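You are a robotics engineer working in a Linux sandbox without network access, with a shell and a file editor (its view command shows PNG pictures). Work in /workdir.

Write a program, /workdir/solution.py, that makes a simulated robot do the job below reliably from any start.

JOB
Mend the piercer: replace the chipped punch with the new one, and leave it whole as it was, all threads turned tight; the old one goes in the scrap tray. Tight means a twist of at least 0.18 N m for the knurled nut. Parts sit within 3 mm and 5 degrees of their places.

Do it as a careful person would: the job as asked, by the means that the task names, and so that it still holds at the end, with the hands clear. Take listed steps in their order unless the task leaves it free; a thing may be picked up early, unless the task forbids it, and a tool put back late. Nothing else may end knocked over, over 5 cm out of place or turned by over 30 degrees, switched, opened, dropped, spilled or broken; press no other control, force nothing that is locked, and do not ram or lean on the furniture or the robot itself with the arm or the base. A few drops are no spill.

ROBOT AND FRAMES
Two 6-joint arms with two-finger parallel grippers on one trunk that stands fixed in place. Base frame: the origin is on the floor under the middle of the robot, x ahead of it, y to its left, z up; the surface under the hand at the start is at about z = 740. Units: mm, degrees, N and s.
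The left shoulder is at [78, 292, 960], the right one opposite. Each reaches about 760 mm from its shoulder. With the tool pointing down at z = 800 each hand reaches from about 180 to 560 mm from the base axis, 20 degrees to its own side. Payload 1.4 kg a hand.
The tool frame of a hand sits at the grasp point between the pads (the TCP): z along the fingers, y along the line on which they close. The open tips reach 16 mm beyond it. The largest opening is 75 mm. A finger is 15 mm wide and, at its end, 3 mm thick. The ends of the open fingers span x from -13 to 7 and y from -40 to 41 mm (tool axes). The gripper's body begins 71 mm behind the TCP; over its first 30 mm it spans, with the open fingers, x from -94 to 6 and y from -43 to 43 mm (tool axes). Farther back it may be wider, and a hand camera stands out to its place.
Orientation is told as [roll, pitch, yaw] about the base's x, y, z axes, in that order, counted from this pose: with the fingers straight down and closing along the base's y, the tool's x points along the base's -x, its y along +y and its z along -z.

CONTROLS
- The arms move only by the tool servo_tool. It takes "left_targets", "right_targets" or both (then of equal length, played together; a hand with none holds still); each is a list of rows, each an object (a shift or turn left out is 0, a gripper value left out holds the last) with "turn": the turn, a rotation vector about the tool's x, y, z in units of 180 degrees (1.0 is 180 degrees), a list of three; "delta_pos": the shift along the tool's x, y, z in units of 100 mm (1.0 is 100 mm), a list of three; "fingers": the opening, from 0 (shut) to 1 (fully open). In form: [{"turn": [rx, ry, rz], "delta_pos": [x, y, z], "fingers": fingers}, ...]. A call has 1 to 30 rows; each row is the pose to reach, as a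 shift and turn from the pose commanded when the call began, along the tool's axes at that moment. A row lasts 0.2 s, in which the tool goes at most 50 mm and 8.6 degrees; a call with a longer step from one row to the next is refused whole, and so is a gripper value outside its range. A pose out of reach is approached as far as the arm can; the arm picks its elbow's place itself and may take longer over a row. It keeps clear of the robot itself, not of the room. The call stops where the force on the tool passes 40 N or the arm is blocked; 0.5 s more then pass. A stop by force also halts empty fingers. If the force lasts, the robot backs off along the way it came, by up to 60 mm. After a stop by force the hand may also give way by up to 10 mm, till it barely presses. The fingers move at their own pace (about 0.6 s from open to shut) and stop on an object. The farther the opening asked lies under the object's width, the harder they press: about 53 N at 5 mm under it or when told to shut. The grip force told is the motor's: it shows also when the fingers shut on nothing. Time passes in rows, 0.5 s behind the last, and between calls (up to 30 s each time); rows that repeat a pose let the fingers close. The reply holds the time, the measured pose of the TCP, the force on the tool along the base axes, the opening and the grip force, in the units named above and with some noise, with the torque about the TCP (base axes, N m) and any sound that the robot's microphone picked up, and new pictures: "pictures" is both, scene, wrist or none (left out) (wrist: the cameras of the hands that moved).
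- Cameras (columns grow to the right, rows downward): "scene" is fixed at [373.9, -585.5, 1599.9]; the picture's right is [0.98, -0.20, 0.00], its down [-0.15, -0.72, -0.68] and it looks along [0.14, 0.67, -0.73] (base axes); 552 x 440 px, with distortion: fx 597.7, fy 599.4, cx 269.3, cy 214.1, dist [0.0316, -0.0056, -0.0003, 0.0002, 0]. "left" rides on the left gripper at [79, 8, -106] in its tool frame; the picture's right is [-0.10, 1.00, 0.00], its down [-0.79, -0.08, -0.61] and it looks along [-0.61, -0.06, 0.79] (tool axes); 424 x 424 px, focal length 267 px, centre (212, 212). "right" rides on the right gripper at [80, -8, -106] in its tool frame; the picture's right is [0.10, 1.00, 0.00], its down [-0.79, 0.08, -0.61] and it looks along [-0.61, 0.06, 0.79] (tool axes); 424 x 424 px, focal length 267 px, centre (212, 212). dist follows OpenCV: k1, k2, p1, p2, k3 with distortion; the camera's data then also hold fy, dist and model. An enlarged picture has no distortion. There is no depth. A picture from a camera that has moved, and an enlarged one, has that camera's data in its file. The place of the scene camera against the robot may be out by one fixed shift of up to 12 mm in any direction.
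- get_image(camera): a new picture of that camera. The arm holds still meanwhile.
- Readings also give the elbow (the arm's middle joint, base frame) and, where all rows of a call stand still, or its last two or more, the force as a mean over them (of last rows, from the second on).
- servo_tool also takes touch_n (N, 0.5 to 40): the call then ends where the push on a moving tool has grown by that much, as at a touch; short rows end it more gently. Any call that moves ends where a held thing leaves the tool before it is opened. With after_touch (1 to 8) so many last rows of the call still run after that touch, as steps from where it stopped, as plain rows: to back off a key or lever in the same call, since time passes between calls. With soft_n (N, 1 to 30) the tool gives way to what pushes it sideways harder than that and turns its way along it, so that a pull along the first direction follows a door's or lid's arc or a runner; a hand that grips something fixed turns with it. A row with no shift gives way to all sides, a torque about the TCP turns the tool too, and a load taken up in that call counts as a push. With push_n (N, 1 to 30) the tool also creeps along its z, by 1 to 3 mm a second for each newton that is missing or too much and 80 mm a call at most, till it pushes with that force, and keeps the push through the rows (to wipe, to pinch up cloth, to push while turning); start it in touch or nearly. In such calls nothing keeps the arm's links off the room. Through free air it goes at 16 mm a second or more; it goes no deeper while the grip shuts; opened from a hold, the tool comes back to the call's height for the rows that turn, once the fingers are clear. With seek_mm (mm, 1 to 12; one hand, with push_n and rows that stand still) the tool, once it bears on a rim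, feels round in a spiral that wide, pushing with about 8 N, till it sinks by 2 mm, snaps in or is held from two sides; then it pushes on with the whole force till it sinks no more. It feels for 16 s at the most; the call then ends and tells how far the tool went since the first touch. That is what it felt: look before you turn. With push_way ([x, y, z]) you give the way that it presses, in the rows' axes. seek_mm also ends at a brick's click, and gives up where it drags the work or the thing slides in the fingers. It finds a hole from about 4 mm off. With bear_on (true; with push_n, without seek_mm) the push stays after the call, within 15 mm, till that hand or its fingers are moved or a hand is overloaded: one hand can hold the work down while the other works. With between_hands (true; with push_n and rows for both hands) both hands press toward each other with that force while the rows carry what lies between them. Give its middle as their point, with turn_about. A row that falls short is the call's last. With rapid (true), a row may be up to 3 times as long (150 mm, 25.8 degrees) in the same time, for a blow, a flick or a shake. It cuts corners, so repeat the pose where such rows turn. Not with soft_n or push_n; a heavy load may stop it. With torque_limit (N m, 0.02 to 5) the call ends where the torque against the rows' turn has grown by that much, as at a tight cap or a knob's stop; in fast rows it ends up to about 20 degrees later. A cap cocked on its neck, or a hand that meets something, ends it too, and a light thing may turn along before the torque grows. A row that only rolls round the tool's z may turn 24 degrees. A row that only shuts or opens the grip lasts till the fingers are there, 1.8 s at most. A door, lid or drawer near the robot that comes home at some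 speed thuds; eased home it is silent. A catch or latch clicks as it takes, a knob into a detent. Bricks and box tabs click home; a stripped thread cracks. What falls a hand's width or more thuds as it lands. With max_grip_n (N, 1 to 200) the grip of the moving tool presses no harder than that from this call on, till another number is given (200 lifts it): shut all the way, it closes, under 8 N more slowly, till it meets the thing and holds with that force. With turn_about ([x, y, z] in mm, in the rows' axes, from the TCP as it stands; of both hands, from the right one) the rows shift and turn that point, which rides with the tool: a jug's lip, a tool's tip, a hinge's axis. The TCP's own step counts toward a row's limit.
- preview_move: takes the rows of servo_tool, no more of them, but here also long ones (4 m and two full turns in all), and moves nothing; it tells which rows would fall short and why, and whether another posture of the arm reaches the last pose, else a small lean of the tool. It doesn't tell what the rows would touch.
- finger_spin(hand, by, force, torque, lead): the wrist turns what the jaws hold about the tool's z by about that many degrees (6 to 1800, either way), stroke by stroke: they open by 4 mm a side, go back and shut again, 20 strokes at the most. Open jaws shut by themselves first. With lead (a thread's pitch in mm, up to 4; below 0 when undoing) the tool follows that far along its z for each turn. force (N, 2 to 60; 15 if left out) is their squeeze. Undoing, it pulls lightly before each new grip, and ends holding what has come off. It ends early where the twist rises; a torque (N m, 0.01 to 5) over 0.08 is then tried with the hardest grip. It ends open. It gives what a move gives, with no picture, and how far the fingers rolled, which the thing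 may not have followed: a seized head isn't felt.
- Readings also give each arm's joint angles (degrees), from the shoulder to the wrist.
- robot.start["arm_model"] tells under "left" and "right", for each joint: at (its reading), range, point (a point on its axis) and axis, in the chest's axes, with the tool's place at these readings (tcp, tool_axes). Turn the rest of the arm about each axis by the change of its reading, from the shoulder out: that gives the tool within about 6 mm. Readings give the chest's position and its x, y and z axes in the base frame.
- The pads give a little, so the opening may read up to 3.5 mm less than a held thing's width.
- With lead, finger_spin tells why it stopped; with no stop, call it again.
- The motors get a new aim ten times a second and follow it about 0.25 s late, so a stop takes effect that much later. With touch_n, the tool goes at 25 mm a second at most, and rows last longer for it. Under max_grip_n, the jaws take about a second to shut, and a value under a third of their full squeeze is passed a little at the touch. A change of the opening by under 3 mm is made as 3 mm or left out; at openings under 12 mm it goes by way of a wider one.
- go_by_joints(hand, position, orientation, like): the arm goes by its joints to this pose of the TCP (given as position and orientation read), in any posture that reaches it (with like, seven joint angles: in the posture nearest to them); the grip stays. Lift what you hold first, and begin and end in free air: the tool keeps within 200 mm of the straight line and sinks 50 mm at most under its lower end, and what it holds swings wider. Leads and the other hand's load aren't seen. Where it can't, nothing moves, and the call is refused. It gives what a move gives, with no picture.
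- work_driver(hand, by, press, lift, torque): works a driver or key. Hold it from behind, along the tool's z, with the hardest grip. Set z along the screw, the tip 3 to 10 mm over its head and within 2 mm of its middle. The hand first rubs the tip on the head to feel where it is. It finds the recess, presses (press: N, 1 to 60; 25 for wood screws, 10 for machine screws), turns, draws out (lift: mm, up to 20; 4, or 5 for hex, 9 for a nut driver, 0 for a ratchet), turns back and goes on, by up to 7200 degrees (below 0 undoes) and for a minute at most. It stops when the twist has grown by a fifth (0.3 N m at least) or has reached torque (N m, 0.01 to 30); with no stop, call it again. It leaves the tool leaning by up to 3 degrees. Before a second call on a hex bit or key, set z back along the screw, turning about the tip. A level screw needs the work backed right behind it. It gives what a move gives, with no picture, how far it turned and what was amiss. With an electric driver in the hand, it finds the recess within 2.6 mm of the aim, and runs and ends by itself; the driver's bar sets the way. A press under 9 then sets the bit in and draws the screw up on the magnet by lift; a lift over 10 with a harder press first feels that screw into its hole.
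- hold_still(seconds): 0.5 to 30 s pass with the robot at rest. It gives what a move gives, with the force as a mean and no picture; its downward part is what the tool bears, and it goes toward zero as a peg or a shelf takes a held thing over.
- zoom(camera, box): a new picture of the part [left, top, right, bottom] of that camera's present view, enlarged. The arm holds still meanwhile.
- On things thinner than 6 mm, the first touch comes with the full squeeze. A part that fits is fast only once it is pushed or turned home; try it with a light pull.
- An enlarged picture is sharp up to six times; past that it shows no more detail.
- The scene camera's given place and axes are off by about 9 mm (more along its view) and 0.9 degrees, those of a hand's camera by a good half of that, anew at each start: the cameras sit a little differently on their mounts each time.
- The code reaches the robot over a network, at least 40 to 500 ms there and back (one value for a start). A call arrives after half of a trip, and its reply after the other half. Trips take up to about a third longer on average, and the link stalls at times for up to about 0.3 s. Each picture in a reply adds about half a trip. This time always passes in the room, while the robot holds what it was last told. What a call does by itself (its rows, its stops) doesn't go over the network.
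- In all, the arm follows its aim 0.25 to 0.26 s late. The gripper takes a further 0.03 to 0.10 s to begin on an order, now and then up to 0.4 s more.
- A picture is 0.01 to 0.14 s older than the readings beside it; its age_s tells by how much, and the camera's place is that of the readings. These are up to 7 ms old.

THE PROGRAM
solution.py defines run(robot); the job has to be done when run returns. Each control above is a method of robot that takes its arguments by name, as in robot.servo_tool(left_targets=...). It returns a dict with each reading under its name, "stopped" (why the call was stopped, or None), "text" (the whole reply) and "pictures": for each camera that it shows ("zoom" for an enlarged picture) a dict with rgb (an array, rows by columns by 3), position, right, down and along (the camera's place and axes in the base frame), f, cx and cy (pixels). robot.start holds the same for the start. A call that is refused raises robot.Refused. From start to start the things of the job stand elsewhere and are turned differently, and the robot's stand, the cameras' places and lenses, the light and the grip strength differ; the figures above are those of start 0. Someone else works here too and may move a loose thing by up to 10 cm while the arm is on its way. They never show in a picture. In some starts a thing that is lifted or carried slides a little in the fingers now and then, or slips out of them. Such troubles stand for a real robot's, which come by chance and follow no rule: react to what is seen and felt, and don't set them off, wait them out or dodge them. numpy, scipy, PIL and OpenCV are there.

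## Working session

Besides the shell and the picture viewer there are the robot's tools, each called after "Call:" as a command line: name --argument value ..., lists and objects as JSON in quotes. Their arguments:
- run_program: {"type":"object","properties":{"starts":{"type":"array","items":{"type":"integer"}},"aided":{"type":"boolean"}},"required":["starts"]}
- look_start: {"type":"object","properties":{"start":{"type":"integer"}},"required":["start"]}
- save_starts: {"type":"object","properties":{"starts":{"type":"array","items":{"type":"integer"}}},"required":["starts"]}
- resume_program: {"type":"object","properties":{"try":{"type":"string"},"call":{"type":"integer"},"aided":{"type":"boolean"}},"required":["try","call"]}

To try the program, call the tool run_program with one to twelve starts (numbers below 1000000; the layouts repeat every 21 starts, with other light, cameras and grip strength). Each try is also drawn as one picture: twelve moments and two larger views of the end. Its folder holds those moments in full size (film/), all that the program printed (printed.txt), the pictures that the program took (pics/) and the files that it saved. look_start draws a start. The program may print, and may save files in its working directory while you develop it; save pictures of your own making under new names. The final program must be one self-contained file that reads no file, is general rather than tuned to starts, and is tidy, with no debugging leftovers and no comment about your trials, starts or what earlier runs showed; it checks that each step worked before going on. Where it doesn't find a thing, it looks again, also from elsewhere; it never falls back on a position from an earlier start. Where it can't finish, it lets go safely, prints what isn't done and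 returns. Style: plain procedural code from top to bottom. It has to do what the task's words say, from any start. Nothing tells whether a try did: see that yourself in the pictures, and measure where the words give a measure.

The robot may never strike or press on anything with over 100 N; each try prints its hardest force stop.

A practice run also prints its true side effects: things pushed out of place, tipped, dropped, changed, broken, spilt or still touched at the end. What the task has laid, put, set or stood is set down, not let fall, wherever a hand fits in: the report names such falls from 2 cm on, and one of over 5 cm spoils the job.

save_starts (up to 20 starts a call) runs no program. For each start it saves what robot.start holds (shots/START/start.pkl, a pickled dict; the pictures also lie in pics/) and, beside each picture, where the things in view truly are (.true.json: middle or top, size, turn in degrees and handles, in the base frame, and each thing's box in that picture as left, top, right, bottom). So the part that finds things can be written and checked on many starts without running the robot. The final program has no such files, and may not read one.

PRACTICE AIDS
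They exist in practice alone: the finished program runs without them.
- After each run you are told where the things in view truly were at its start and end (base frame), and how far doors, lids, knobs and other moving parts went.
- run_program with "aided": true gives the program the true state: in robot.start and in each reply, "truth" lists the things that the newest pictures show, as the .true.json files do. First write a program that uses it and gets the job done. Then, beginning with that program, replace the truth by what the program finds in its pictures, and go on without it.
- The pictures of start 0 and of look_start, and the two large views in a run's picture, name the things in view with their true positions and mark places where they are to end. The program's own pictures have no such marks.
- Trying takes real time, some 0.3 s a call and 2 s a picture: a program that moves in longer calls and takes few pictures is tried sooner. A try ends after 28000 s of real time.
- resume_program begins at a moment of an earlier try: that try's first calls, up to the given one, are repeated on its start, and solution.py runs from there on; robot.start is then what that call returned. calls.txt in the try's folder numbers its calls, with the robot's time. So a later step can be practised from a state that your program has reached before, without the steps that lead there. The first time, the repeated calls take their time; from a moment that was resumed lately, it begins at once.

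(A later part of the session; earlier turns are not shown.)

```bash
cd /workdir && cat src/40_arm* src/50_look*
```

```text
# ---------------------------------------------------------------- the arms

JOINTS = [0, 1, 3, 4, 5, 6]
STIFFNESS = np.array([80e3, 80e3, 80e3, 10e3, 10e3, 10e3])
RUN_UP = np.radians([1.4, 0, 0, 0, 3.2, 2.0])


def read_pose(hand):
    reading = now['reading']
    axes = Rotation.from_euler('xyz', reading[hand + '_orientation'], degrees=True).as_matrix() @ FINGERS_DOWN
    return frame(reading[hand + '_position'], axes)


def opening(hand):
    return now['reading'][hand + '_gripper_width']


def set_up_arm(hand, start):
    model, chest = start['arm_model'][hand], np.array(start['chest position'])
    now[hand] = dict(
        name=hand, at=np.radians(model['at'])[JOINTS], limits=np.radians(model['range'])[JOINTS],
        points=np.array(model['point'])[JOINTS] + chest, axes=unit(np.array(model['axis'])[JOINTS]),
        tool=frame(model['tcp'] + chest, turn(turn_vector(np.transpose(model['tool_axes'])))),
        errors=np.zeros(6), play=np.zeros(6), way=np.zeros(6), aim=read_pose(hand), agreed=False, held=None,
        sag=np.radians([0, -0.25, 0, 0, 0, 0]), drag=np.radians([0.27, 1.1, 0.35, 0.5, 0.5, 0.42]))
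    now[hand]['limits'][2, 0] = np.radians(23)


def forward(hand, joints):
    """The tool's pose in the base frame at these joint angles, and its change with each of them."""
    arm, moved = now[hand], np.eye(4)
    points, axes = np.empty((6, 3)), np.empty((6, 3))
    for k, (point, axis) in enumerate(zip(arm['points'], arm['axes'])):
        points[k], axes[k] = carry(moved, point), moved[:3, :3] @ axis
        swing = turn(axis * (joints[k] - arm['at'][k]))
        moved = moved @ frame(point - swing @ point, swing)
    pose = moved @ arm['tool']
    return pose, np.vstack([np.cross(axes, pose[:3, 3] - points).T, axes.T])


def backward(hand, pose, joints, limits=(-np.inf, np.inf)):
    """The joint angles nearest to those given that put the tool at a pose of the base frame, and what is missed."""
    weights = np.array([1, 1, 1, 100, 100, 100])
    for _ in range(40):
        reached, slopes = forward(hand, joints)
        missed, slopes = outer_gap(reached, pose) * weights, slopes * weights[:, None]
        pull = slopes.T @ missed
        slopes = slopes * ~((joints <= limits[0]) & (pull < 0) | (joints >= limits[1]) & (pull > 0))
        step = np.linalg.solve(slopes.T @ slopes + 20 * np.eye(6), slopes.T @ missed)
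        joints = np.clip(joints + step * 0.35 / max(0.35, np.abs(step).max()), *limits)
        if np.abs(step).max() < 2e-5:
            break
    return joints, np.abs(missed).max()


def read_joints(hand):
    return backward(hand, read_pose(hand), np.radians(now['reading'][hand + '_joint angles'])[JOINTS])[0]


def pose_at(hand, joints):
    """Where the tool truly is at these readings, going by what the hand's camera has seen of the holder."""
    arm = now[hand]
    return inverse(arm['bench']) @ forward(hand, joints + arm['errors'] + arm['play'])[0]


def tool_pose(hand):
    return pose_at(hand, read_joints(hand))


def joints_for(hand, pose, near):
    """The joint readings at which the tool truly has this pose, or comes nearest to it, and what is missed."""
    arm = now[hand]
    off = arm['errors'] + arm['play']
    joints, missed = backward(hand, arm['bench'] @ pose, near + off, arm['limits'].T + off + np.radians([[3], [-3]]))
    return joints - off, missed


def learn_arm(hand, seen, doubt):
    """Takes in a sighting of the tool's true pose, with its covariance along the bench's axes.

    It refines the joints' lasting errors and the bench's place before this arm; the rest is put down to play.
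    """
    arm, joints = now[hand], read_joints(hand)
    bench_axes = np.kron(np.eye(2), arm['bench'][:3, :3])
    looseness = np.diag(np.radians([0.25, 0.25, 0.35, 0.35, 0.25, 0.25]) ** 2)
    doubt = bench_axes @ doubt @ bench_axes.T
    pose, slopes = forward(hand, joints + arm['errors'])
    by_bench = np.zeros((6, 4))
    by_bench[:3, :3], by_bench[:, 3] = np.eye(3), np.r_[np.cross(UP, pose[:3, 3] - arm['bench'][:3, 3]), UP]
    by_all, noise = np.c_[slopes, -by_bench], slopes @ looseness @ slopes.T + doubt
    gain = arm['doubt'] @ by_all.T @ np.linalg.inv(by_all @ arm['doubt'] @ by_all.T + noise + spread(0.5, 0.5, 0.5, 0.2, 0.2, 0.2))
    change = gain @ outer_gap(pose, arm['bench'] @ seen)
    arm['doubt'] = arm['doubt'] - gain @ by_all @ arm['doubt']
    arm['errors'] = arm['errors'] + change[:6]
    arm['bench'] = nudge(frame(change[6:9]) @ arm['bench'], np.r_[0, 0, 0, UP * change[9]])
    pose, slopes = forward(hand, joints + arm['errors'])
    arm['play'] = looseness @ slopes.T @ np.linalg.solve(noise, outer_gap(pose, arm['bench'] @ seen))


def between(start, end, stride, angle):
    """Even steps from start to end, of at most stride mm and angle degrees."""
    step = gap(start, end)
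    count = int(np.ceil(max(1, np.linalg.norm(step[:3]) / stride, np.degrees(np.linalg.norm(step[3:])) / angle)))
    return [nudge(start, step * k / count) for k in range(1, count + 1)]


def aim_for(hand, joints, way=0):
    """The aim at which the joints come to these readings, against their sag, their load and the drag of going that way."""
    arm = now[hand]
    load = forward(hand, joints)[1][2] * arm['held']['weight'] / STIFFNESS if arm['held'] else 0
    return forward(hand, joints + arm['sag'] + load + way * arm['drag'])[0]


def agree_aim(hand):
    """Rows count from the robot's last aim, so this sets that aim to the one that is kept here. Needs free air."""
    arm = now[hand]
    angles = Rotation.from_matrix(arm['aim'][:3, :3] @ FINGERS_DOWN).as_euler('xyz', degrees=True)
    try:
        now['reading'] = now['robot'].go_by_joints(hand=hand, position=arm['aim'][:3, 3].tolist(), orientation=angles.tolist(),
                                                   like=list(now['reading'][hand + '_joint angles']))
        arm.update(way=np.zeros(6), agreed=True)
    except now['robot'].Refused:
        arm['agreed'] = False


def check_load(hand):
    """Notices if the held thing has left the fingers."""
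    thing = now[hand]['held']
    if thing and opening(hand) < thing['width'] - 5:
        thing['pose'], now[hand]['held'] = tool_pose(hand) @ thing['grip'], None
        raise Missed('the %s has slipped' % thing['name'])


def send(hand, aims, width=None, **options):
    """Plays aims, poses of the base frame, one a row; says whether they were played as given."""
    arm = now[hand]
    aims = [pose for start, end in zip([arm['aim']] + aims, aims) for pose in between(start, end, 48, 8.4)]
    fingers = {} if width is None else {'fingers': float(np.clip(width / 75, 0, 1))}
    for first in range(0, len(aims), 30):
        part = aims[first:first + 30]
        steps = [gap(arm['aim'], pose) for pose in part]
        rows = [{'delta_pos': (step[:3] / 100).tolist(), 'turn': (step[3:] / np.pi).tolist(), **fingers} for step in steps]
        now['reading'] = now['robot'].servo_tool(**{hand + '_targets': rows}, **options)
        cut_short = now['reading']['stopped'] or 'out of reach' in now['reading']['text']
        arm.update(dict(aim=read_pose(hand), way=np.zeros(6), agreed=False) if cut_short else dict(aim=part[-1]))
        check_load(hand)
        if cut_short:
            return False
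    return True


def follow(hand, poses, width=None, trust=0.3):
    """Leads the tool through true poses, one a row.

    What a joint falls short at the end is learnt with that trust; it is 0 for a move that may touch something.
    """
    arm = now[hand]
    joints = turning = read_joints(hand)
    aims, way, run = [], arm['way'], np.zeros(6)
    for pose in poses:
        joints = joints_for(hand, pose, joints)[0]
        step = (joints - turning) * (np.abs(joints - turning) > np.radians(0.15))
        run = np.where(step * way < 0, 0, run) + np.abs(step)
        way, turning = np.where(step, np.sign(step), way), turning + step
        aims.append(aim_for(hand, joints, way))
    arm['way'] = way
    if send(hand, aims + aims[-1:], width) and trust and joints[2] > np.radians(32):
        short = np.clip(joints - read_joints(hand), -0.02, 0.02) * (run > np.radians(0.8))
        arm['sag'] = np.clip(arm['sag'] + trust * short, -0.03, 0.03)
        arm['drag'] = np.clip(arm['drag'] + 0.1 * short * way, 0.002, 0.03)
        dbg2('short', np.degrees(joints - read_joints(hand)), way * (run > np.radians(0.8)), 'sag', np.degrees(arm['sag']), 'drag', np.degrees(arm['drag']), 'q3 %.0f' % np.degrees(joints[2]))


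def sink(hand, pose, end=0, clear=8, trust=0.5):
    """Comes straight down from well above a pose, to end mm over it. With friction, that repeats better than a short move.

    The joints that have no part in the descent run up from one side, and are at rest from clear mm over the pose on.
    """
    joints, path = read_joints(hand), []
    for z in np.arange(clear + 28, end - 1, -4):
        joints = joints_for(hand, raised(pose, z), joints)[0]
        path.append(pose_at(hand, joints - RUN_UP * np.clip((z - clear) / 16, 0, 1)))
    start = tool_pose(hand)
    free = raised(start, max(0.0, pose[2, 3] + clear - start[2, 3]))
    follow(hand, between(start, free, 8, 7) + between(free, path[0], 12, 5) + path, trust=trust)


def relax(hand):
    """Aims at where the tool is, so that it presses on nothing."""
    now[hand]['way'] = np.zeros(6)
    send(hand, [aim_for(hand, read_joints(hand))])


def move(hand, *poses, stride=30.0, **options):
    """Goes through true poses in straight lines, and eases off toward the last."""
    stops = [tool_pose(hand), *poses]
    path = [pose for start, end in zip(stops, stops[1:]) for pose in between(start, end, stride, 7)]
    ease = gap(path[-1], ([stops[0]] + path)[-2])
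    if np.linalg.norm(ease[:3]) > 6 or np.linalg.norm(ease[3:]) > np.radians(3):
        path[-1:] = [nudge(path[-1], ease * share) for share in (0.5, 0.25, 0.08, 0)]
    follow(hand, path, **options)


def set_fingers(hand, width, **options):
    send(hand, [now[hand]['aim']], width, **options)


def hand_pose(point, yaw, tilt):
    """The tool pose that has the middle of the fingertips at a point, facing yaw and leaning forward by tilt."""
    axes = tipped(yaw, -tilt) @ FINGERS_DOWN
    return frame(np.asarray(point, float) - axes @ (0, 0, 16), axes)


def heading(hand, point):
    """The yaw that faces from the hand's shoulder to a point."""
    arm = now[hand]
    x, y, _ = np.asarray(point, float) - carry(inverse(arm['bench']), arm['points'][0])
    return np.degrees(np.arctan2(y, x))


def posture(hand, pose):
    """The degrees of room that the tightest joint has at a pose (below 0 if out of reach), and the elbow's bend."""
    arm = now[hand]
    side = np.sign(arm['axes'][0][2])
    facing = heading(hand, pose[:3, 3])
    near = np.radians([side * facing, 50, 65, 50, 90, side * ((facing - yaw_of(pose) + 180) % 360 - 180)])
    joints, missed = joints_for(hand, pose, near)
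    room = np.degrees(np.minimum(joints - arm['limits'][:, 0], arm['limits'][:, 1] - joints)) - 3
    return -missed if missed > 0.5 else room.min(), np.degrees(joints[2])


# ---------------------------------------------------------------- things on the bench

def edge_points(things):
    return np.vstack([carry(pose, outline(solids, np.array([-400.0, 0, 200]))[:, :3]) for solids, pose in things])


def extent(thing, pose):
    """The lowest and the highest corner of the box round a thing."""
    points = carry(pose, thing['points'])
    return np.array([points.min(0), points.max(0)])


def resting(thing, spot, axes):
    """The pose with these axes that has a thing's middle over a spot, and its lowest point on it."""
    low, high = extent(thing, frame(axes=axes))
    return frame(np.subtract(spot, np.r_[(low + high)[:2] / 2, low[2]]), axes)


def settled(thing, pose):
    """A pose without the slight lean that a fit gives a thing on its foot or its head. A round thing gets its y level."""
    lean = lean_of(pose)
    if lean < (12 if thing['round'] else 4):
        return frame(pose[:3, 3], tipped(yaw_of(pose), 0))
    if not thing['round']:
        return pose
    if lean > 160:
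        return frame(pose[:3, 3], tipped(yaw_of(pose), 180))
    return frame(pose[:3, 3], tipped(np.degrees(np.arctan2(pose[1, 2], pose[0, 2])), lean))


def things_at(places, leave_out=None):
    return [(thing['solids'], thing['pose']) for thing in now['things'].values() if thing['place'] in places and thing is not leave_out]


def standing(leave_out=None):
    """The bench and all that is known to stand on it, as (solids, pose)."""
    return [(BENCH, np.eye(4)), (HOLDER, np.eye(4))] + things_at(('holder', 'loose'), leave_out)


# ---------------------------------------------------------------- looking

def camera_in_tool(hand, picture):
    """The camera's given pose in the tool frame, from a picture that came with the present reading."""
    axes = turn(turn_vector(np.c_[picture['right'], picture['down'], picture['along']]))
    return inverse(read_pose(hand)) @ frame(picture['position'], axes)


def take_picture(hand, points=None, most=2):
    """A picture of the hand's camera; with points of the tool frame, enlarged by up to most times to show just them."""
    arm, robot = now[hand], now['robot']
    now['reading'] = robot.hold_still(seconds=0.5)
    if points is None:
        return robot.get_image(camera=hand)['pictures'][hand]
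    pixels = project(arm['lens'], carry(inverse(arm['camera']), points))
    size = np.array(arm['lens']['rgb'].shape[1::-1])
    half = np.clip(np.ptp(pixels, axis=0).max() / 2, size.min() / 2 / most, size.min() / 2)
    middle = np.clip((pixels.min(0) + pixels.max(0)) / 2, half, size - half)
    return robot.zoom(camera=hand, box=[int(edge) for edge in np.r_[middle - half, middle + half]])['pictures']['zoom']


def find_fingertips(hand):
    """Finds how the camera truly sits on the hand, from the open fingertips in its picture."""
    arm = now[hand]
    picture = take_picture(hand, [(x, y, z) for x, z in ((20, 25), (-40, -10)) for y in (-56, 56)])
    tips, given = [(finger_tips(opening(hand)), np.eye(4))], inverse(arm['camera'])
    found = fit(picture, tips, [frame((0, 0, depth)) @ given for depth in (-10, 0, 10)], [], firm(6, 6, 6, 0.03, 0.03, 0.03), 12, 6)
    if found['score'] > 0.55:
        arm['camera'] = inverse(found['pose'])
    return found['score'] > 0.55


def in_front(hand, leave_out=None):
    """The gripper and what it holds, in the camera's frame."""
    tool, held = inverse(now[hand]['camera']), now[hand]['held']
    return [(gripper(opening(hand)), tool)] + ([(held['solids'], tool @ held['grip'])] if held and held is not leave_out else [])


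def bench_in_camera(hand):
    return inverse(tool_pose(hand) @ now[hand]['camera'])


def sight_holder(hand, picture, doubt):
    """Corrects the hand's pose by the holder as a picture shows it; doubt is how far off the pose may be."""
    firmness, view = firm(2 * doubt, 2 * doubt, 2 * doubt, doubt / 4, doubt / 4, doubt / 4), bench_in_camera(hand)
    others = in_front(hand) + placed([(BENCH, np.eye(4))] + things_at(['loose']), view)
    found = fit(picture, [(HOLDER, np.eye(4))] + things_at(['holder']), [view], others, firmness, 1.5 * doubt, 2 if doubt < 10 else 5)
    if found['score'] < 0.5 or found['count'] < 120:
        return False
    seen = inverse(now[hand]['camera'] @ found['pose'])
    lever = np.eye(6)
    lever[:3, 3:] = np.cross(np.eye(3), seen[:3, 3]).T
    learn_arm(hand, seen, lever @ np.linalg.inv(found['information'] + firmness) @ lever.T)
    now[hand]['seen from'] = read_pose(hand)
    return True


def look(hand):
    """Takes a picture, and corrects the hand's pose if it shows the holder."""
    arm, picture = now[hand], take_picture(hand)
    since = gap(arm['seen from'], read_pose(hand))
    doubt = min(20, 4 + 0.07 * np.linalg.norm(since[:3]) + 6 * np.linalg.norm(since[3:]))
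    arm['sighted'] = sight_holder(hand, picture, doubt) or doubt < 14 and sight_holder(hand, picture, 20)
    return picture


def sight(hand, picture, thing, guesses, firmness, reach=0.0, tries=2):
    """The pose of a thing near one of some guesses, as a picture shows it, and the score of that."""
    view = bench_in_camera(hand)
    others = in_front(hand, thing) + placed(standing(thing), view)
    found = fit(picture, [(thing['solids'], np.eye(4))], [view @ guess for guess in guesses], others, firmness, reach, tries)
    return inverse(view) @ found['pose'], found['score'] * min(1, found['count'] / 40)


def sight_grip(hand):
    """Finds how the held thing sits in the fingers."""
    thing = now[hand]['held']
    points, axes = carry(thing['grip'], thing['points']), np.kron(np.eye(2), thing['grip'][:3, :3])
    picture = take_picture(hand, np.vstack([points - 6, points + 6]))
    for firmness, reach, least in ((firm(5, 2, 5, 1, 4, 1), 6, SEEN), (firm(10, 2, 10, 1, 12, 1), 15, FOUND)):
        pose, score = sight(hand, picture, thing, [tool_pose(hand) @ thing['grip']], axes.T @ firmness @ axes, reach)
        if score > least:
            dbg2('grip', score, gap(thing['grip'], inverse(tool_pose(hand)) @ pose))
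            thing['grip'] = inverse(tool_pose(hand)) @ pose
            return


def likeness(image, colour):
    """How much each pixel's hue is like that of a colour, from 0 to 1."""
    shares = (image + 6) / (image + 6).sum(2, keepdims=True) - np.divide(colour, sum(colour))
    return np.exp(-0.5 * (shares ** 2).sum(2) / 0.07 ** 2).astype(np.float32)


def mean_at(picture, image, points):
    return (sample(image, project(picture, points))[..., 0] * in_picture(picture, points)).mean(1)


def search_holder(hand, picture):
    """Searches a wide view for the holder's yellow rim round its grey top, and puts the bench frame there."""
    arm, image = now[hand], smooth(picture, 0.8)
    base = inverse(arm['bench'] @ tool_pose(hand) @ arm['camera'])
    rim = [(x, y, 8) for x in (-39, 39) for y in range(-100, 101, 10)] + [(x, y, 8) for x in range(-30, 31, 10) for y in (-103, 103)]
    top = [(x, y, 25) for x in (-18, 18) for y in range(-70, 71, 14)]
    yellow = cv2.GaussianBlur(cv2.dilate(likeness(image, PAINT), np.ones((7, 7))), (0, 0), 2)
    grey = cv2.GaussianBlur(likeness(image, STEEL), (0, 0), 2)
    spots = np.array([(x, y, arm['bench'][2, 3]) for x in range(380, 680, 5) for y in range(-300, 300, 5)], float)
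    tries = []
    for yaw in range(-45, 46, 3):
        score = np.prod([mean_at(picture, match, carry(base, spots[:, None] + carry(upright(0, 0, 0, yaw), points)))
                         for match, points in ((yellow, rim), (grey, top))], 0)
        tries.append((score.max(), yaw, spots[score.argmax()]))
    _, yaw, spot = max(tries, key=lambda tried: tried[0])
    before, arm['bench'] = arm['bench'], upright(*spot, yaw)
    arm['sighted'] = sight_holder(hand, picture, 16)
    if not arm['sighted']:
        arm['bench'] = before
    return arm['sighted']


def likely_places(hand, picture, thing):
    """Where a wide view shows a thing's colour, with nothing else to account for it, and where the thing was last.

    Each place is a spot on the bench or on what stands there, and the yaw that suits it.
    """
    view, size, colour = bench_in_camera(hand), picture['rgb'].shape[1::-1], thing['solids'][0]['colour']
    pixels = np.stack(np.meshgrid(*[np.arange(1.5, length, 4) for length in size]), -1)
    hits, expected = cast(picture, in_front(hand) + placed(standing(thing), view), pixels.reshape(-1, 2))
    expected = cv2.resize(cv2.dilate(likeness(expected.reshape(*pixels.shape[:2], 3), colour), np.ones((3, 3))), size)
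    match = likeness(smooth(picture, 0.8), colour) ** 2
    match = cv2.GaussianBlur(match, (0, 0), 1.5) - cv2.GaussianBlur(match, (0, 0), 0.5 * np.ptp(thing['points'], axis=0).max())
    match *= expected < 0.5
    spots = carry(inverse(view), hits)
    spots = spots[(np.abs(spots) < (240, 520, PLATE_TOP + 1)).all(1)]
    if not len(spots):
        return []
    points = 0.75 * thing['points'][::len(thing['points']) // 30] + 0.25 * thing['points'].mean(0)
    scores = np.array([mean_at(picture, match, carry(view, spots[:, None] + points @ tipped(yaw, 0).T)) for yaw in thing['yaws']])
    away = np.linalg.norm(spots[:, :2] - extent(thing, thing['pose']).mean(0)[:2], axis=1)
    scores, places = scores / (1 + (away / 250) ** 2), []
    while len(places) < 3 and scores.max() > 0.04:
        yaw, spot = np.unravel_index(scores.argmax(), scores.shape)
        scores[:, np.linalg.norm(spots - spots[spot], axis=1) < 35] = 0
        places.append((spots[spot], thing['yaws'][yaw]))
    return places + [(spots[away.argmin()], yaw_of(thing['pose']))] * int(away.min() < 30)


def is_taken(thing, pose):
    """Whether a pose puts a thing where a like one is known to be."""
    taken = [(0, y, PUNCH_TOP - 28) for y in POCKETS if y]
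    taken += [extent(other, other['pose']).mean(0) for other in now['things'].values()
              if other is not thing and other['round'] and other['place']]
    return thing['round'] and np.linalg.norm(taken - extent(thing, pose).mean(0), axis=1).min() < 13


def search(hand, picture, thing):
    """Searches a wide view for a loose thing by its colour, and then enlarged ones by its edges, whichever way it lies."""
    best, lean = FOUND, 15 if len(thing['tumbles']) > 1 else 0.5
    for spot, yaw in likely_places(hand, picture, thing):
        guesses = [resting(thing, spot, tipped(yaw, 0) @ axes) for axes in thing['tumbles']]
        low, high = extent(thing, guesses[0])
        closer = take_picture(hand, carry(inverse(tool_pose(hand)), [low - 40, high + 40, spot + (60, -60, 0), spot - (60, -60, 0)]), 3)
        pose, score = sight(hand, closer, thing, guesses, firm(10, 10, 6, lean, lean, 0.1 if thing['round'] else 10), 22, 3 + len(guesses) // 4)
        dbg('search', thing['name'], round(score, 2), 'from', spot, 'at', extent(thing, pose).mean(0), 'lean %.0f' % lean_of(pose))
        if score > best and not is_taken(thing, pose):
            best = score
            thing.update(place='loose', pose=settled(thing, pose))
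        if best > 0.6:
            break
```

```bash
cd /workdir && cat src/60_reach* src/70_handle*
```

```text
# ---------------------------------------------------------------- getting about

def side_of(hand):
    return 1 if hand == 'left' else -1


def tip_height(pose):
    return carry(pose, [(-6.5, 0, 16), (6.5, 0, 16)])[:, 2].min()


def body_height(pose):
    return carry(pose, HAND_CORNERS)[:, 2].min()


def aloft(hand, pose):
    """The pose, raised till the hand and its load pass over everything."""
    held = now[hand]['held']
    lowest = min(tip_height(pose), body_height(pose), extent(held, pose @ held['grip'])[0, 2] if held else np.inf)
    tallest = max(PUNCH_TOP, edge_points(standing())[:, 2].max())
    return raised(pose, max(0.0, tallest + 18 - lowest))


def rise(hand):
    """Lifts the hand straight up till it is clear of everything."""
    goal = aloft(hand, tool_pose(hand))
    for _ in range(3):
        if goal[2, 3] - tool_pose(hand)[2, 3] > 7:
            move(hand, goal, stride=8)
    if not now[hand]['agreed'] and not now[hand]['held']:
        agree_aim(hand)


def park(hand):
    if not now[hand]['parked']:
        rise(hand)
        move(hand, hand_pose((-190, 330 * side_of(hand), 200), -10 * side_of(hand), 5), stride=40)
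    now[hand]['parked'] = True


def travel(hand, pose, width=None):
    """Brings the hand to a place above a pose, with the other hand out of the way."""
    park(HANDS[hand == 'left'])
    now[hand]['parked'] = False
    rise(hand)
    move(hand, aloft(hand, pose), width=width, stride=18 if now[hand]['held'] else 30)


def view_pose(hand, x, y):
    """A pose from which the hand's camera sees the bench round a spot, past the fingers."""
    facing = heading(hand, (x, y, 0))
    for tilt in range(10, 41, 5):
        slant, pose = np.radians(tilt + 18), hand_pose((0, 0, 0), facing, tilt)
        eye = carry(upright(x, y, 0, facing), (-320 * np.sin(slant), 0, 320 * np.cos(slant)))
        pose = frame(eye - (pose @ now[hand]['camera'])[:3, 3]) @ pose
        if posture(hand, pose)[0] > 10:
            break
    return pose


# ---------------------------------------------------------------- choosing hands and grips

def clearance(pose, width, points):
    """How near the gripper and its camera come to points."""
    points = carry(inverse(pose), points[points[:, 2] > tip_height(pose)])
    return min((points @ solid['planes'][:, :3].T + solid['planes'][:, 3]).max(1).min(initial=99)
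               for solid in gripper(width) + [HAND_CAMERA])


def ease(hand, pose, width, points, lift=88):
    """How easily the hand takes a pose and rises from it: 1 is with room to spare all round, below 0 not at all.

    A stretched arm is hard to place, so it counts for less.
    """
    room, elbow = posture(hand, pose)
    return min(room / 10, np.interp(elbow, (26, 44, 58, 80), (0, 0.4, 0.85, 1)), 0.6 + posture(hand, raised(pose, lift))[0] / 15,
               (clearance(pose, width, points) - 1) / 6, (body_height(pose) - 5) / 10)


def easiest(hand, thing, poses, grip, points):
    """Among poses of a thing, the one at which a hand holds it most easily with a grip: that ease and that pose."""
    tools = [pose @ inverse(grip) for pose in poses]
    aside = [abs((yaw_of(tool) - heading(hand, tool[:3, 3]) + 180) % 360 - 180) for tool in tools]
    best, chosen = -99.0, poses[0]
    for k in np.argsort(aside):
        if aside[k] < 135 and body_height(tools[k]) > 0 and best < 1 - aside[k] / 400:
            value = ease(hand, tools[k], thing['width'] + SPARE, points) - aside[k] / 400
            best, chosen = (value, poses[k]) if value > best else (best, chosen)
    return best, chosen


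def grip_of(thing, tilt, across=0, lean=0):
    """The pose in the tool frame of a thing that leans so, when the hand takes it leaning by tilt."""
    pose = frame(axes=tipped(0, lean))
    point = carry(pose, (0, 0, thing['waist']))
    point[2] = max(point[2] - thing['bite'], extent(thing, pose)[0, 2] + 1) + 6 * abs(np.sin(np.radians(tilt)))
    return inverse(hand_pose(point, across, tilt)) @ pose


def plan_move(thing, targets):
    """The best way to take a thing to one of some targets: its ease, the hand, the grip, and the thing's pose as that grip meets it."""
    points, pose, best = edge_points(standing(thing)), thing['pose'], (-np.inf,)
    lean = lean_of(pose) if thing['round'] else 0
    on_end = thing['round'] and not 10 < lean < 170
    starts = [pose @ upright(0, 0, 0, yaw) for yaw in range(0, 360, 15)] if on_end else [pose]
    sides = [-90, 90] if not thing['round'] else [0] if lean < 10 else [0, 180]
    for tilt in sorted(range(10 if lean_of(pose) < 1 else -40, 46, 5), key=lambda tilt: abs(tilt - 10)):
        cost = abs(tilt - 10) / 150
        for hand, across in itertools.product(HANDS, sides):
            grip = grip_of(thing, tilt, across, lean)
            here, start = easiest(hand, thing, starts, grip, points)
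            if here - cost > best[0]:
                value = min(here, easiest(hand, thing, targets, grip, points)[0]) - cost
                best = (value, hand, grip, start) if value > best[0] else best
    return best


def free_spots(thing):
    """Spots on the board with how far they leave a standing thing from all else, up to what the fingers need."""
    others = cKDTree(edge_points(standing(thing))[:, :2])
    spots = np.array([(x, y, 0.0) for x in range(-135, 100, 10) for y in range(-240, 241, 10)])
    room = others.query(spots[:, None, :2] + thing['points'][::3, :2])[0].min(1)
    return spots, np.minimum(room, 35)


def ways_to_rest(thing, spots, lean):
    return [resting(thing, spot, tipped(yaw, lean)) for spot in spots for yaw in range(0, 360 if thing['round'] else 1, 15)]


def on_the_holder(thing):
    return ways_to_rest(thing, [thing['seat'][:3, 3]], 0)


def in_the_tray(thing):
    tray = now['things']['tray']
    locate(tray)
    return ways_to_rest(thing, [(*tray['pose'][:2, 3], 4)], 0 if lean_of(thing['pose']) < 45 else 95)


def aside(thing):
    """Upright on the near strip of the board, where both hands reach well."""
    spots, room = free_spots(thing)
    return ways_to_rest(thing, [spots[np.argmin(np.linalg.norm(spots - (-105, thing['aside'], 0), axis=1) - 20 * room)]], 0)


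def work_spots(thing):
    """Some free spots on the board, well apart."""
    spots, room = free_spots(thing)
    return [spots[np.argmin(np.linalg.norm(spots - (x, y, 0), axis=1) - 20 * room)] for x in (-120, -50) for y in (-230, -130, 130, 230)]


def stood_up(thing):
    """So nearly upright that the thing rights itself."""
    return ways_to_rest(thing, work_spots(thing), 9)


def laid_down(thing):
    return ways_to_rest(thing, work_spots(thing), 96)


def laid_ready(thing):
    """Lying so that a hand can lean far enough to stand it up from there."""
    poses, points = laid_down(thing), edge_points(standing(thing))
    grips = [grip_of(thing, 42, 180, 96), grip_of(thing, -38, 0, 96)]
    eases = [max(easiest(hand, thing, [pose], grip, points)[0] for hand in HANDS for grip in grips) for pose in poses]
    return [pose for pose, value in zip(poses, eases) if value > max(eases) - 0.25]

# ---------------------------------------------------------------- finding things

def survey(hand):
    """Finds the hand's camera on the hand and the holder on the bench, from one place after another."""
    arm = now[hand]
    for x, y in ((10, 40), (40, 140), (0, -80), (-50, 60), (-20, 200), (30, 0)):
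        travel(hand, view_pose(hand, x, y * side_of(hand)), 75)
        arm['calibrated'] = arm['calibrated'] or find_fingertips(hand)
        if arm['calibrated'] and search_holder(hand, take_picture(hand)):
            return
    raise Stuck('the %s hand does not see the punch holder' % hand)


def in_view(hand, picture, thing):
    """Whether a picture would show most of a thing, if it stood where it was last seen."""
    points = carry(bench_in_camera(hand) @ thing['pose'], thing['points'][::5])
    free = cast(picture, in_front(hand), project(picture, points))[0][:, 2] == FAR
    return (in_picture(picture, points) & free).mean() > 0.8


def confirm(hand, picture, thing, reach):
    """Whether a picture shows a thing about where it should be; if so, its pose is corrected."""
    guess, turning = thing['pose'].copy(), 0.1 if thing['round'] else 8
    firmness = firm(8, 8, 2, 0.5, 0.5, turning) if lean_of(guess) < 1 else firm(6, 6, 6, 6, 6, turning)
    if thing['place'] == 'holder':
        guess[:2, 3], firmness = thing['seat'][:2, 3], firm(thing['play'], thing['play'], 5, 0.5, 0.5, min(turning, 1))
        reach *= not now[hand]['sighted']
    pose, score = sight(hand, picture, thing, [guess], firmness, reach)
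    dbg2('confirm', thing['name'], round(score, 2), pose[:3, 3], 'lean %.0f' % lean_of(pose))
    if score > SEEN:
        thing['pose'] = settled(thing, pose)
    return score > SEEN


def expect(hand, thing, reach):
    if not confirm(hand, look(hand), thing, reach):
        raise Missed('the %s is not where it was' % thing['name'])


def search_seat(hand, picture, thing):
    """Searches a picture for a missing part on the holder, where it belongs."""
    guesses = [raised(thing['seat'], height) for height in thing['heights']]
    pose, score = sight(hand, picture, thing, guesses, firm(thing['play'], thing['play'], 2, 0.5, 0.5, 1), tries=3)
    dbg('on seat?', thing['name'], round(score, 2), pose[:3, 3])
    if score > FOUND and np.linalg.norm([gap(guess, pose)[:3] for guess in guesses], axis=1).min() < 3.5:
        thing.update(place='holder', pose=settled(thing, pose))


def review(hand, picture):
    """Searches a picture for the things that are missing, or are no longer where they were."""
    for thing in now['things'].values():
        moved = thing['place'] == 'loose' and in_view(hand, picture, thing) and not confirm(hand, picture, thing, 12)
        if not thing['place'] and thing['near seat'] and now[hand]['sighted']:
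            search_seat(hand, picture, thing)
        if moved or not thing['place']:
            search(hand, picture, thing)


def locate(thing):
    """Looks for a thing whose place is not known, from one place after another, and first where it was last."""
    last = np.clip(thing['pose'][:2, 3], (-120, -380), (120, 380))
    spots = [(x, y) for x in (60, -80) for y in (-330, -190, -70, 70, 190, 330)]
    for x, y in sorted([last] + spots, key=lambda spot: np.linalg.norm(last - spot)):
        if thing['place']:
            break
        hand = min(HANDS, key=lambda hand: abs(heading(hand, (x, y, 0))) + 360 * bool(now[hand]['held']))
        travel(hand, view_pose(hand, x, y), 75)
        picture = look(hand)
        if not now[hand]['sighted'] and abs(y) < 100:
            search_holder(hand, picture)
        review(hand, picture)
    if not thing['place']:
        raise Stuck('the %s is not to be found' % thing['name'])


# ---------------------------------------------------------------- taking and putting

def shut_on(hand, thing, grip):
    """Shuts the fingers on a thing that stands between them; the pads set it square and in their middle."""
    set_fingers(hand, 0, max_grip_n=200)
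    if not -4 < opening(hand) - thing['width'] < 2:
        set_fingers(hand, thing['width'] + SPARE)
        raise Missed('the fingers have not got the %s' % thing['name'])
    seen = inverse(tool_pose(hand)) @ thing['pose']
    thing['grip'] = frame(axes=turn(np.cross(seen[:3, :3] @ grip[1, :3], (0, 1, 0)))) @ seen
    thing['grip'][1, 3] = 0
    thing['place'], now[hand]['held'] = 'hand', thing


def let_go(hand, place):
    thing, now[hand]['held'] = now[hand]['held'], None
    thing.update(place=place, pose=settled(thing, tool_pose(hand) @ thing['grip']))
    relax(hand)
    set_fingers(hand, thing['width'] + SPARE)


def headroom(thing, grip):
    """How far the fingers have to rise from a grip to pass over the thing."""
    return extent(thing, thing['pose'])[1, 2] - tip_height(thing['pose'] @ inverse(grip))


def close_in(hand, thing, grip, near):
    """Corrects the place of the open fingers till they are that near to a grip."""
    for attempt in range(9):
        expect(hand, thing, 6)
        goal = thing['pose'] @ inverse(grip)
        off = outer_gap(goal, tool_pose(hand))
        dbg2('close in', off[:3], np.degrees(off[3:]))
        if max(np.hypot(*off[:2]) / 1.3, abs(off[2])) < near + 0.7 * max(0, attempt - 4):
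            return
        sink(hand, goal, clear=headroom(thing, grip))
    raise Missed('the fingers do not get round the %s' % thing['name'])


def reach_for(hand, thing, grip):
    """Brings the open fingers round a thing, looking on the way."""
    travel(hand, thing['pose'] @ inverse(grip), thing['width'] + SPARE)
    expect(hand, thing, 14)
    move(hand, raised(thing['pose'] @ inverse(grip), headroom(thing, grip) + 14), stride=8)
    close_in(hand, thing, grip, 2.0)


def load_off(hand, target):
    """How far the held thing is from a target."""
    return outer_gap(target, tool_pose(hand) @ now[hand]['held']['grip'])[:3]


def lower(hand, target, beyond):
    """Lowers the held thing straight down onto a target, aiming somewhat beyond it."""
    goal = target @ inverse(now[hand]['held']['grip'])
    follow(hand, [raised(goal, z) for z in np.arange(-beyond, max(0.0, load_off(hand, target)[2]), 3)[::-1]], trust=0)


def fit_in(hand, thing, target):
    """Brings the held thing over its place on the holder and fits it there; says whether it is down.

    Strokes that stop over the rim show how far the arm is off, and the next is aimed against that. One that goes on
    and is held up, bears lightly; after that the aim is varied, too. The plate hides the holder, so it looks from beside it.
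    """
    rim = raised(target, thing['rim'] - target[2, 3])
    hides, shift, end, misses = thing['solids'] is PLATE, np.zeros(3), 4, 0
    for stroke in range(18):
        if hides and (stroke == 0 or misses and end < 0):
            sink(hand, frame(shift - (50, 0, 0)) @ rim @ inverse(thing['grip']), 4, trust=0.5 * (stroke == 0))
            look(hand)
            sight_grip(hand)
        vary = frame(min(2.0, 0.5 * misses) * np.array([np.cos(2.4 * misses), np.sin(2.4 * misses), 0]) * (misses > 1))
        sink(hand, frame(shift) @ vary @ rim @ inverse(thing['grip']), end, trust=0)
        lag = load_off(hand, vary @ raised(rim, end))
        if not hides:
            look(hand)
            sight_grip(hand)
        off = load_off(hand, rim)
        dbg('stroke', thing['name'], end, 'lag', lag, 'off', off, 'F', now['reading'][hand + '_force'])
        if end < 0 and off[2] < -4:
            for beyond in (8, 20):
                lower(hand, frame(shift) @ target, beyond)
                dbg('home', load_off(hand, target), now['reading'][hand + '_force'])
                if load_off(hand, target)[2] < 2.5:
                    return True
        else:
            shift -= np.clip(lag, -6, 6) * (1, 1, end > 0) * (0.5 if stroke else 0.9)
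        misses += end < 0
        end = -12 if np.hypot(*off[:2]) < 3.5 and abs(off[2]) < 9 else 4
    return False


def set_down(hand, thing, target):
    """Lowers the held thing till the board or the tray bears it; says whether it does."""
    move(hand, raised(target, 14) @ inverse(thing['grip']), stride=8)
    for beyond in (10, 20, 30):
        lower(hand, target, beyond)
        dbg('set down', load_off(hand, target), now['reading'][hand + '_force'])
        if load_off(hand, target)[2] > 5 - beyond:
            return True
    return False


def put(hand, thing, destination):
    """Takes the held thing to its destination and lets go of it there; says whether it has, or still holds it."""
    on_holder = destination is on_the_holder
    targets = destination(thing)
    target = easiest(hand, thing, targets, thing['grip'], edge_points(standing()))[1]
    travel(hand, target @ inverse(thing['grip']))
    thing['near seat'] = thing['near seat'] or on_holder
    picture = look(hand)
    sight_grip(hand)
    if not on_holder:
        review(hand, picture)
        if min(np.linalg.norm(gap(target, pose)[:3]) for pose in destination(thing)) > 15:
            return False
    if not (fit_in if on_holder else set_down)(hand, thing, target):
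        return False
    let_go(hand, 'holder' if on_holder else 'loose')
    thing['near seat'] = on_holder
    rise(hand)
    expect(hand, thing, 8)
    dbg('put', thing['name'], thing['place'], thing['pose'][:3, 3], 'lean %.0f' % lean_of(thing['pose']))
    if on_holder and abs(thing['pose'][2, 3] - target[2, 3]) > 4:
        raise Missed('the %s is not down on its seat' % thing['name'])
    return True
```

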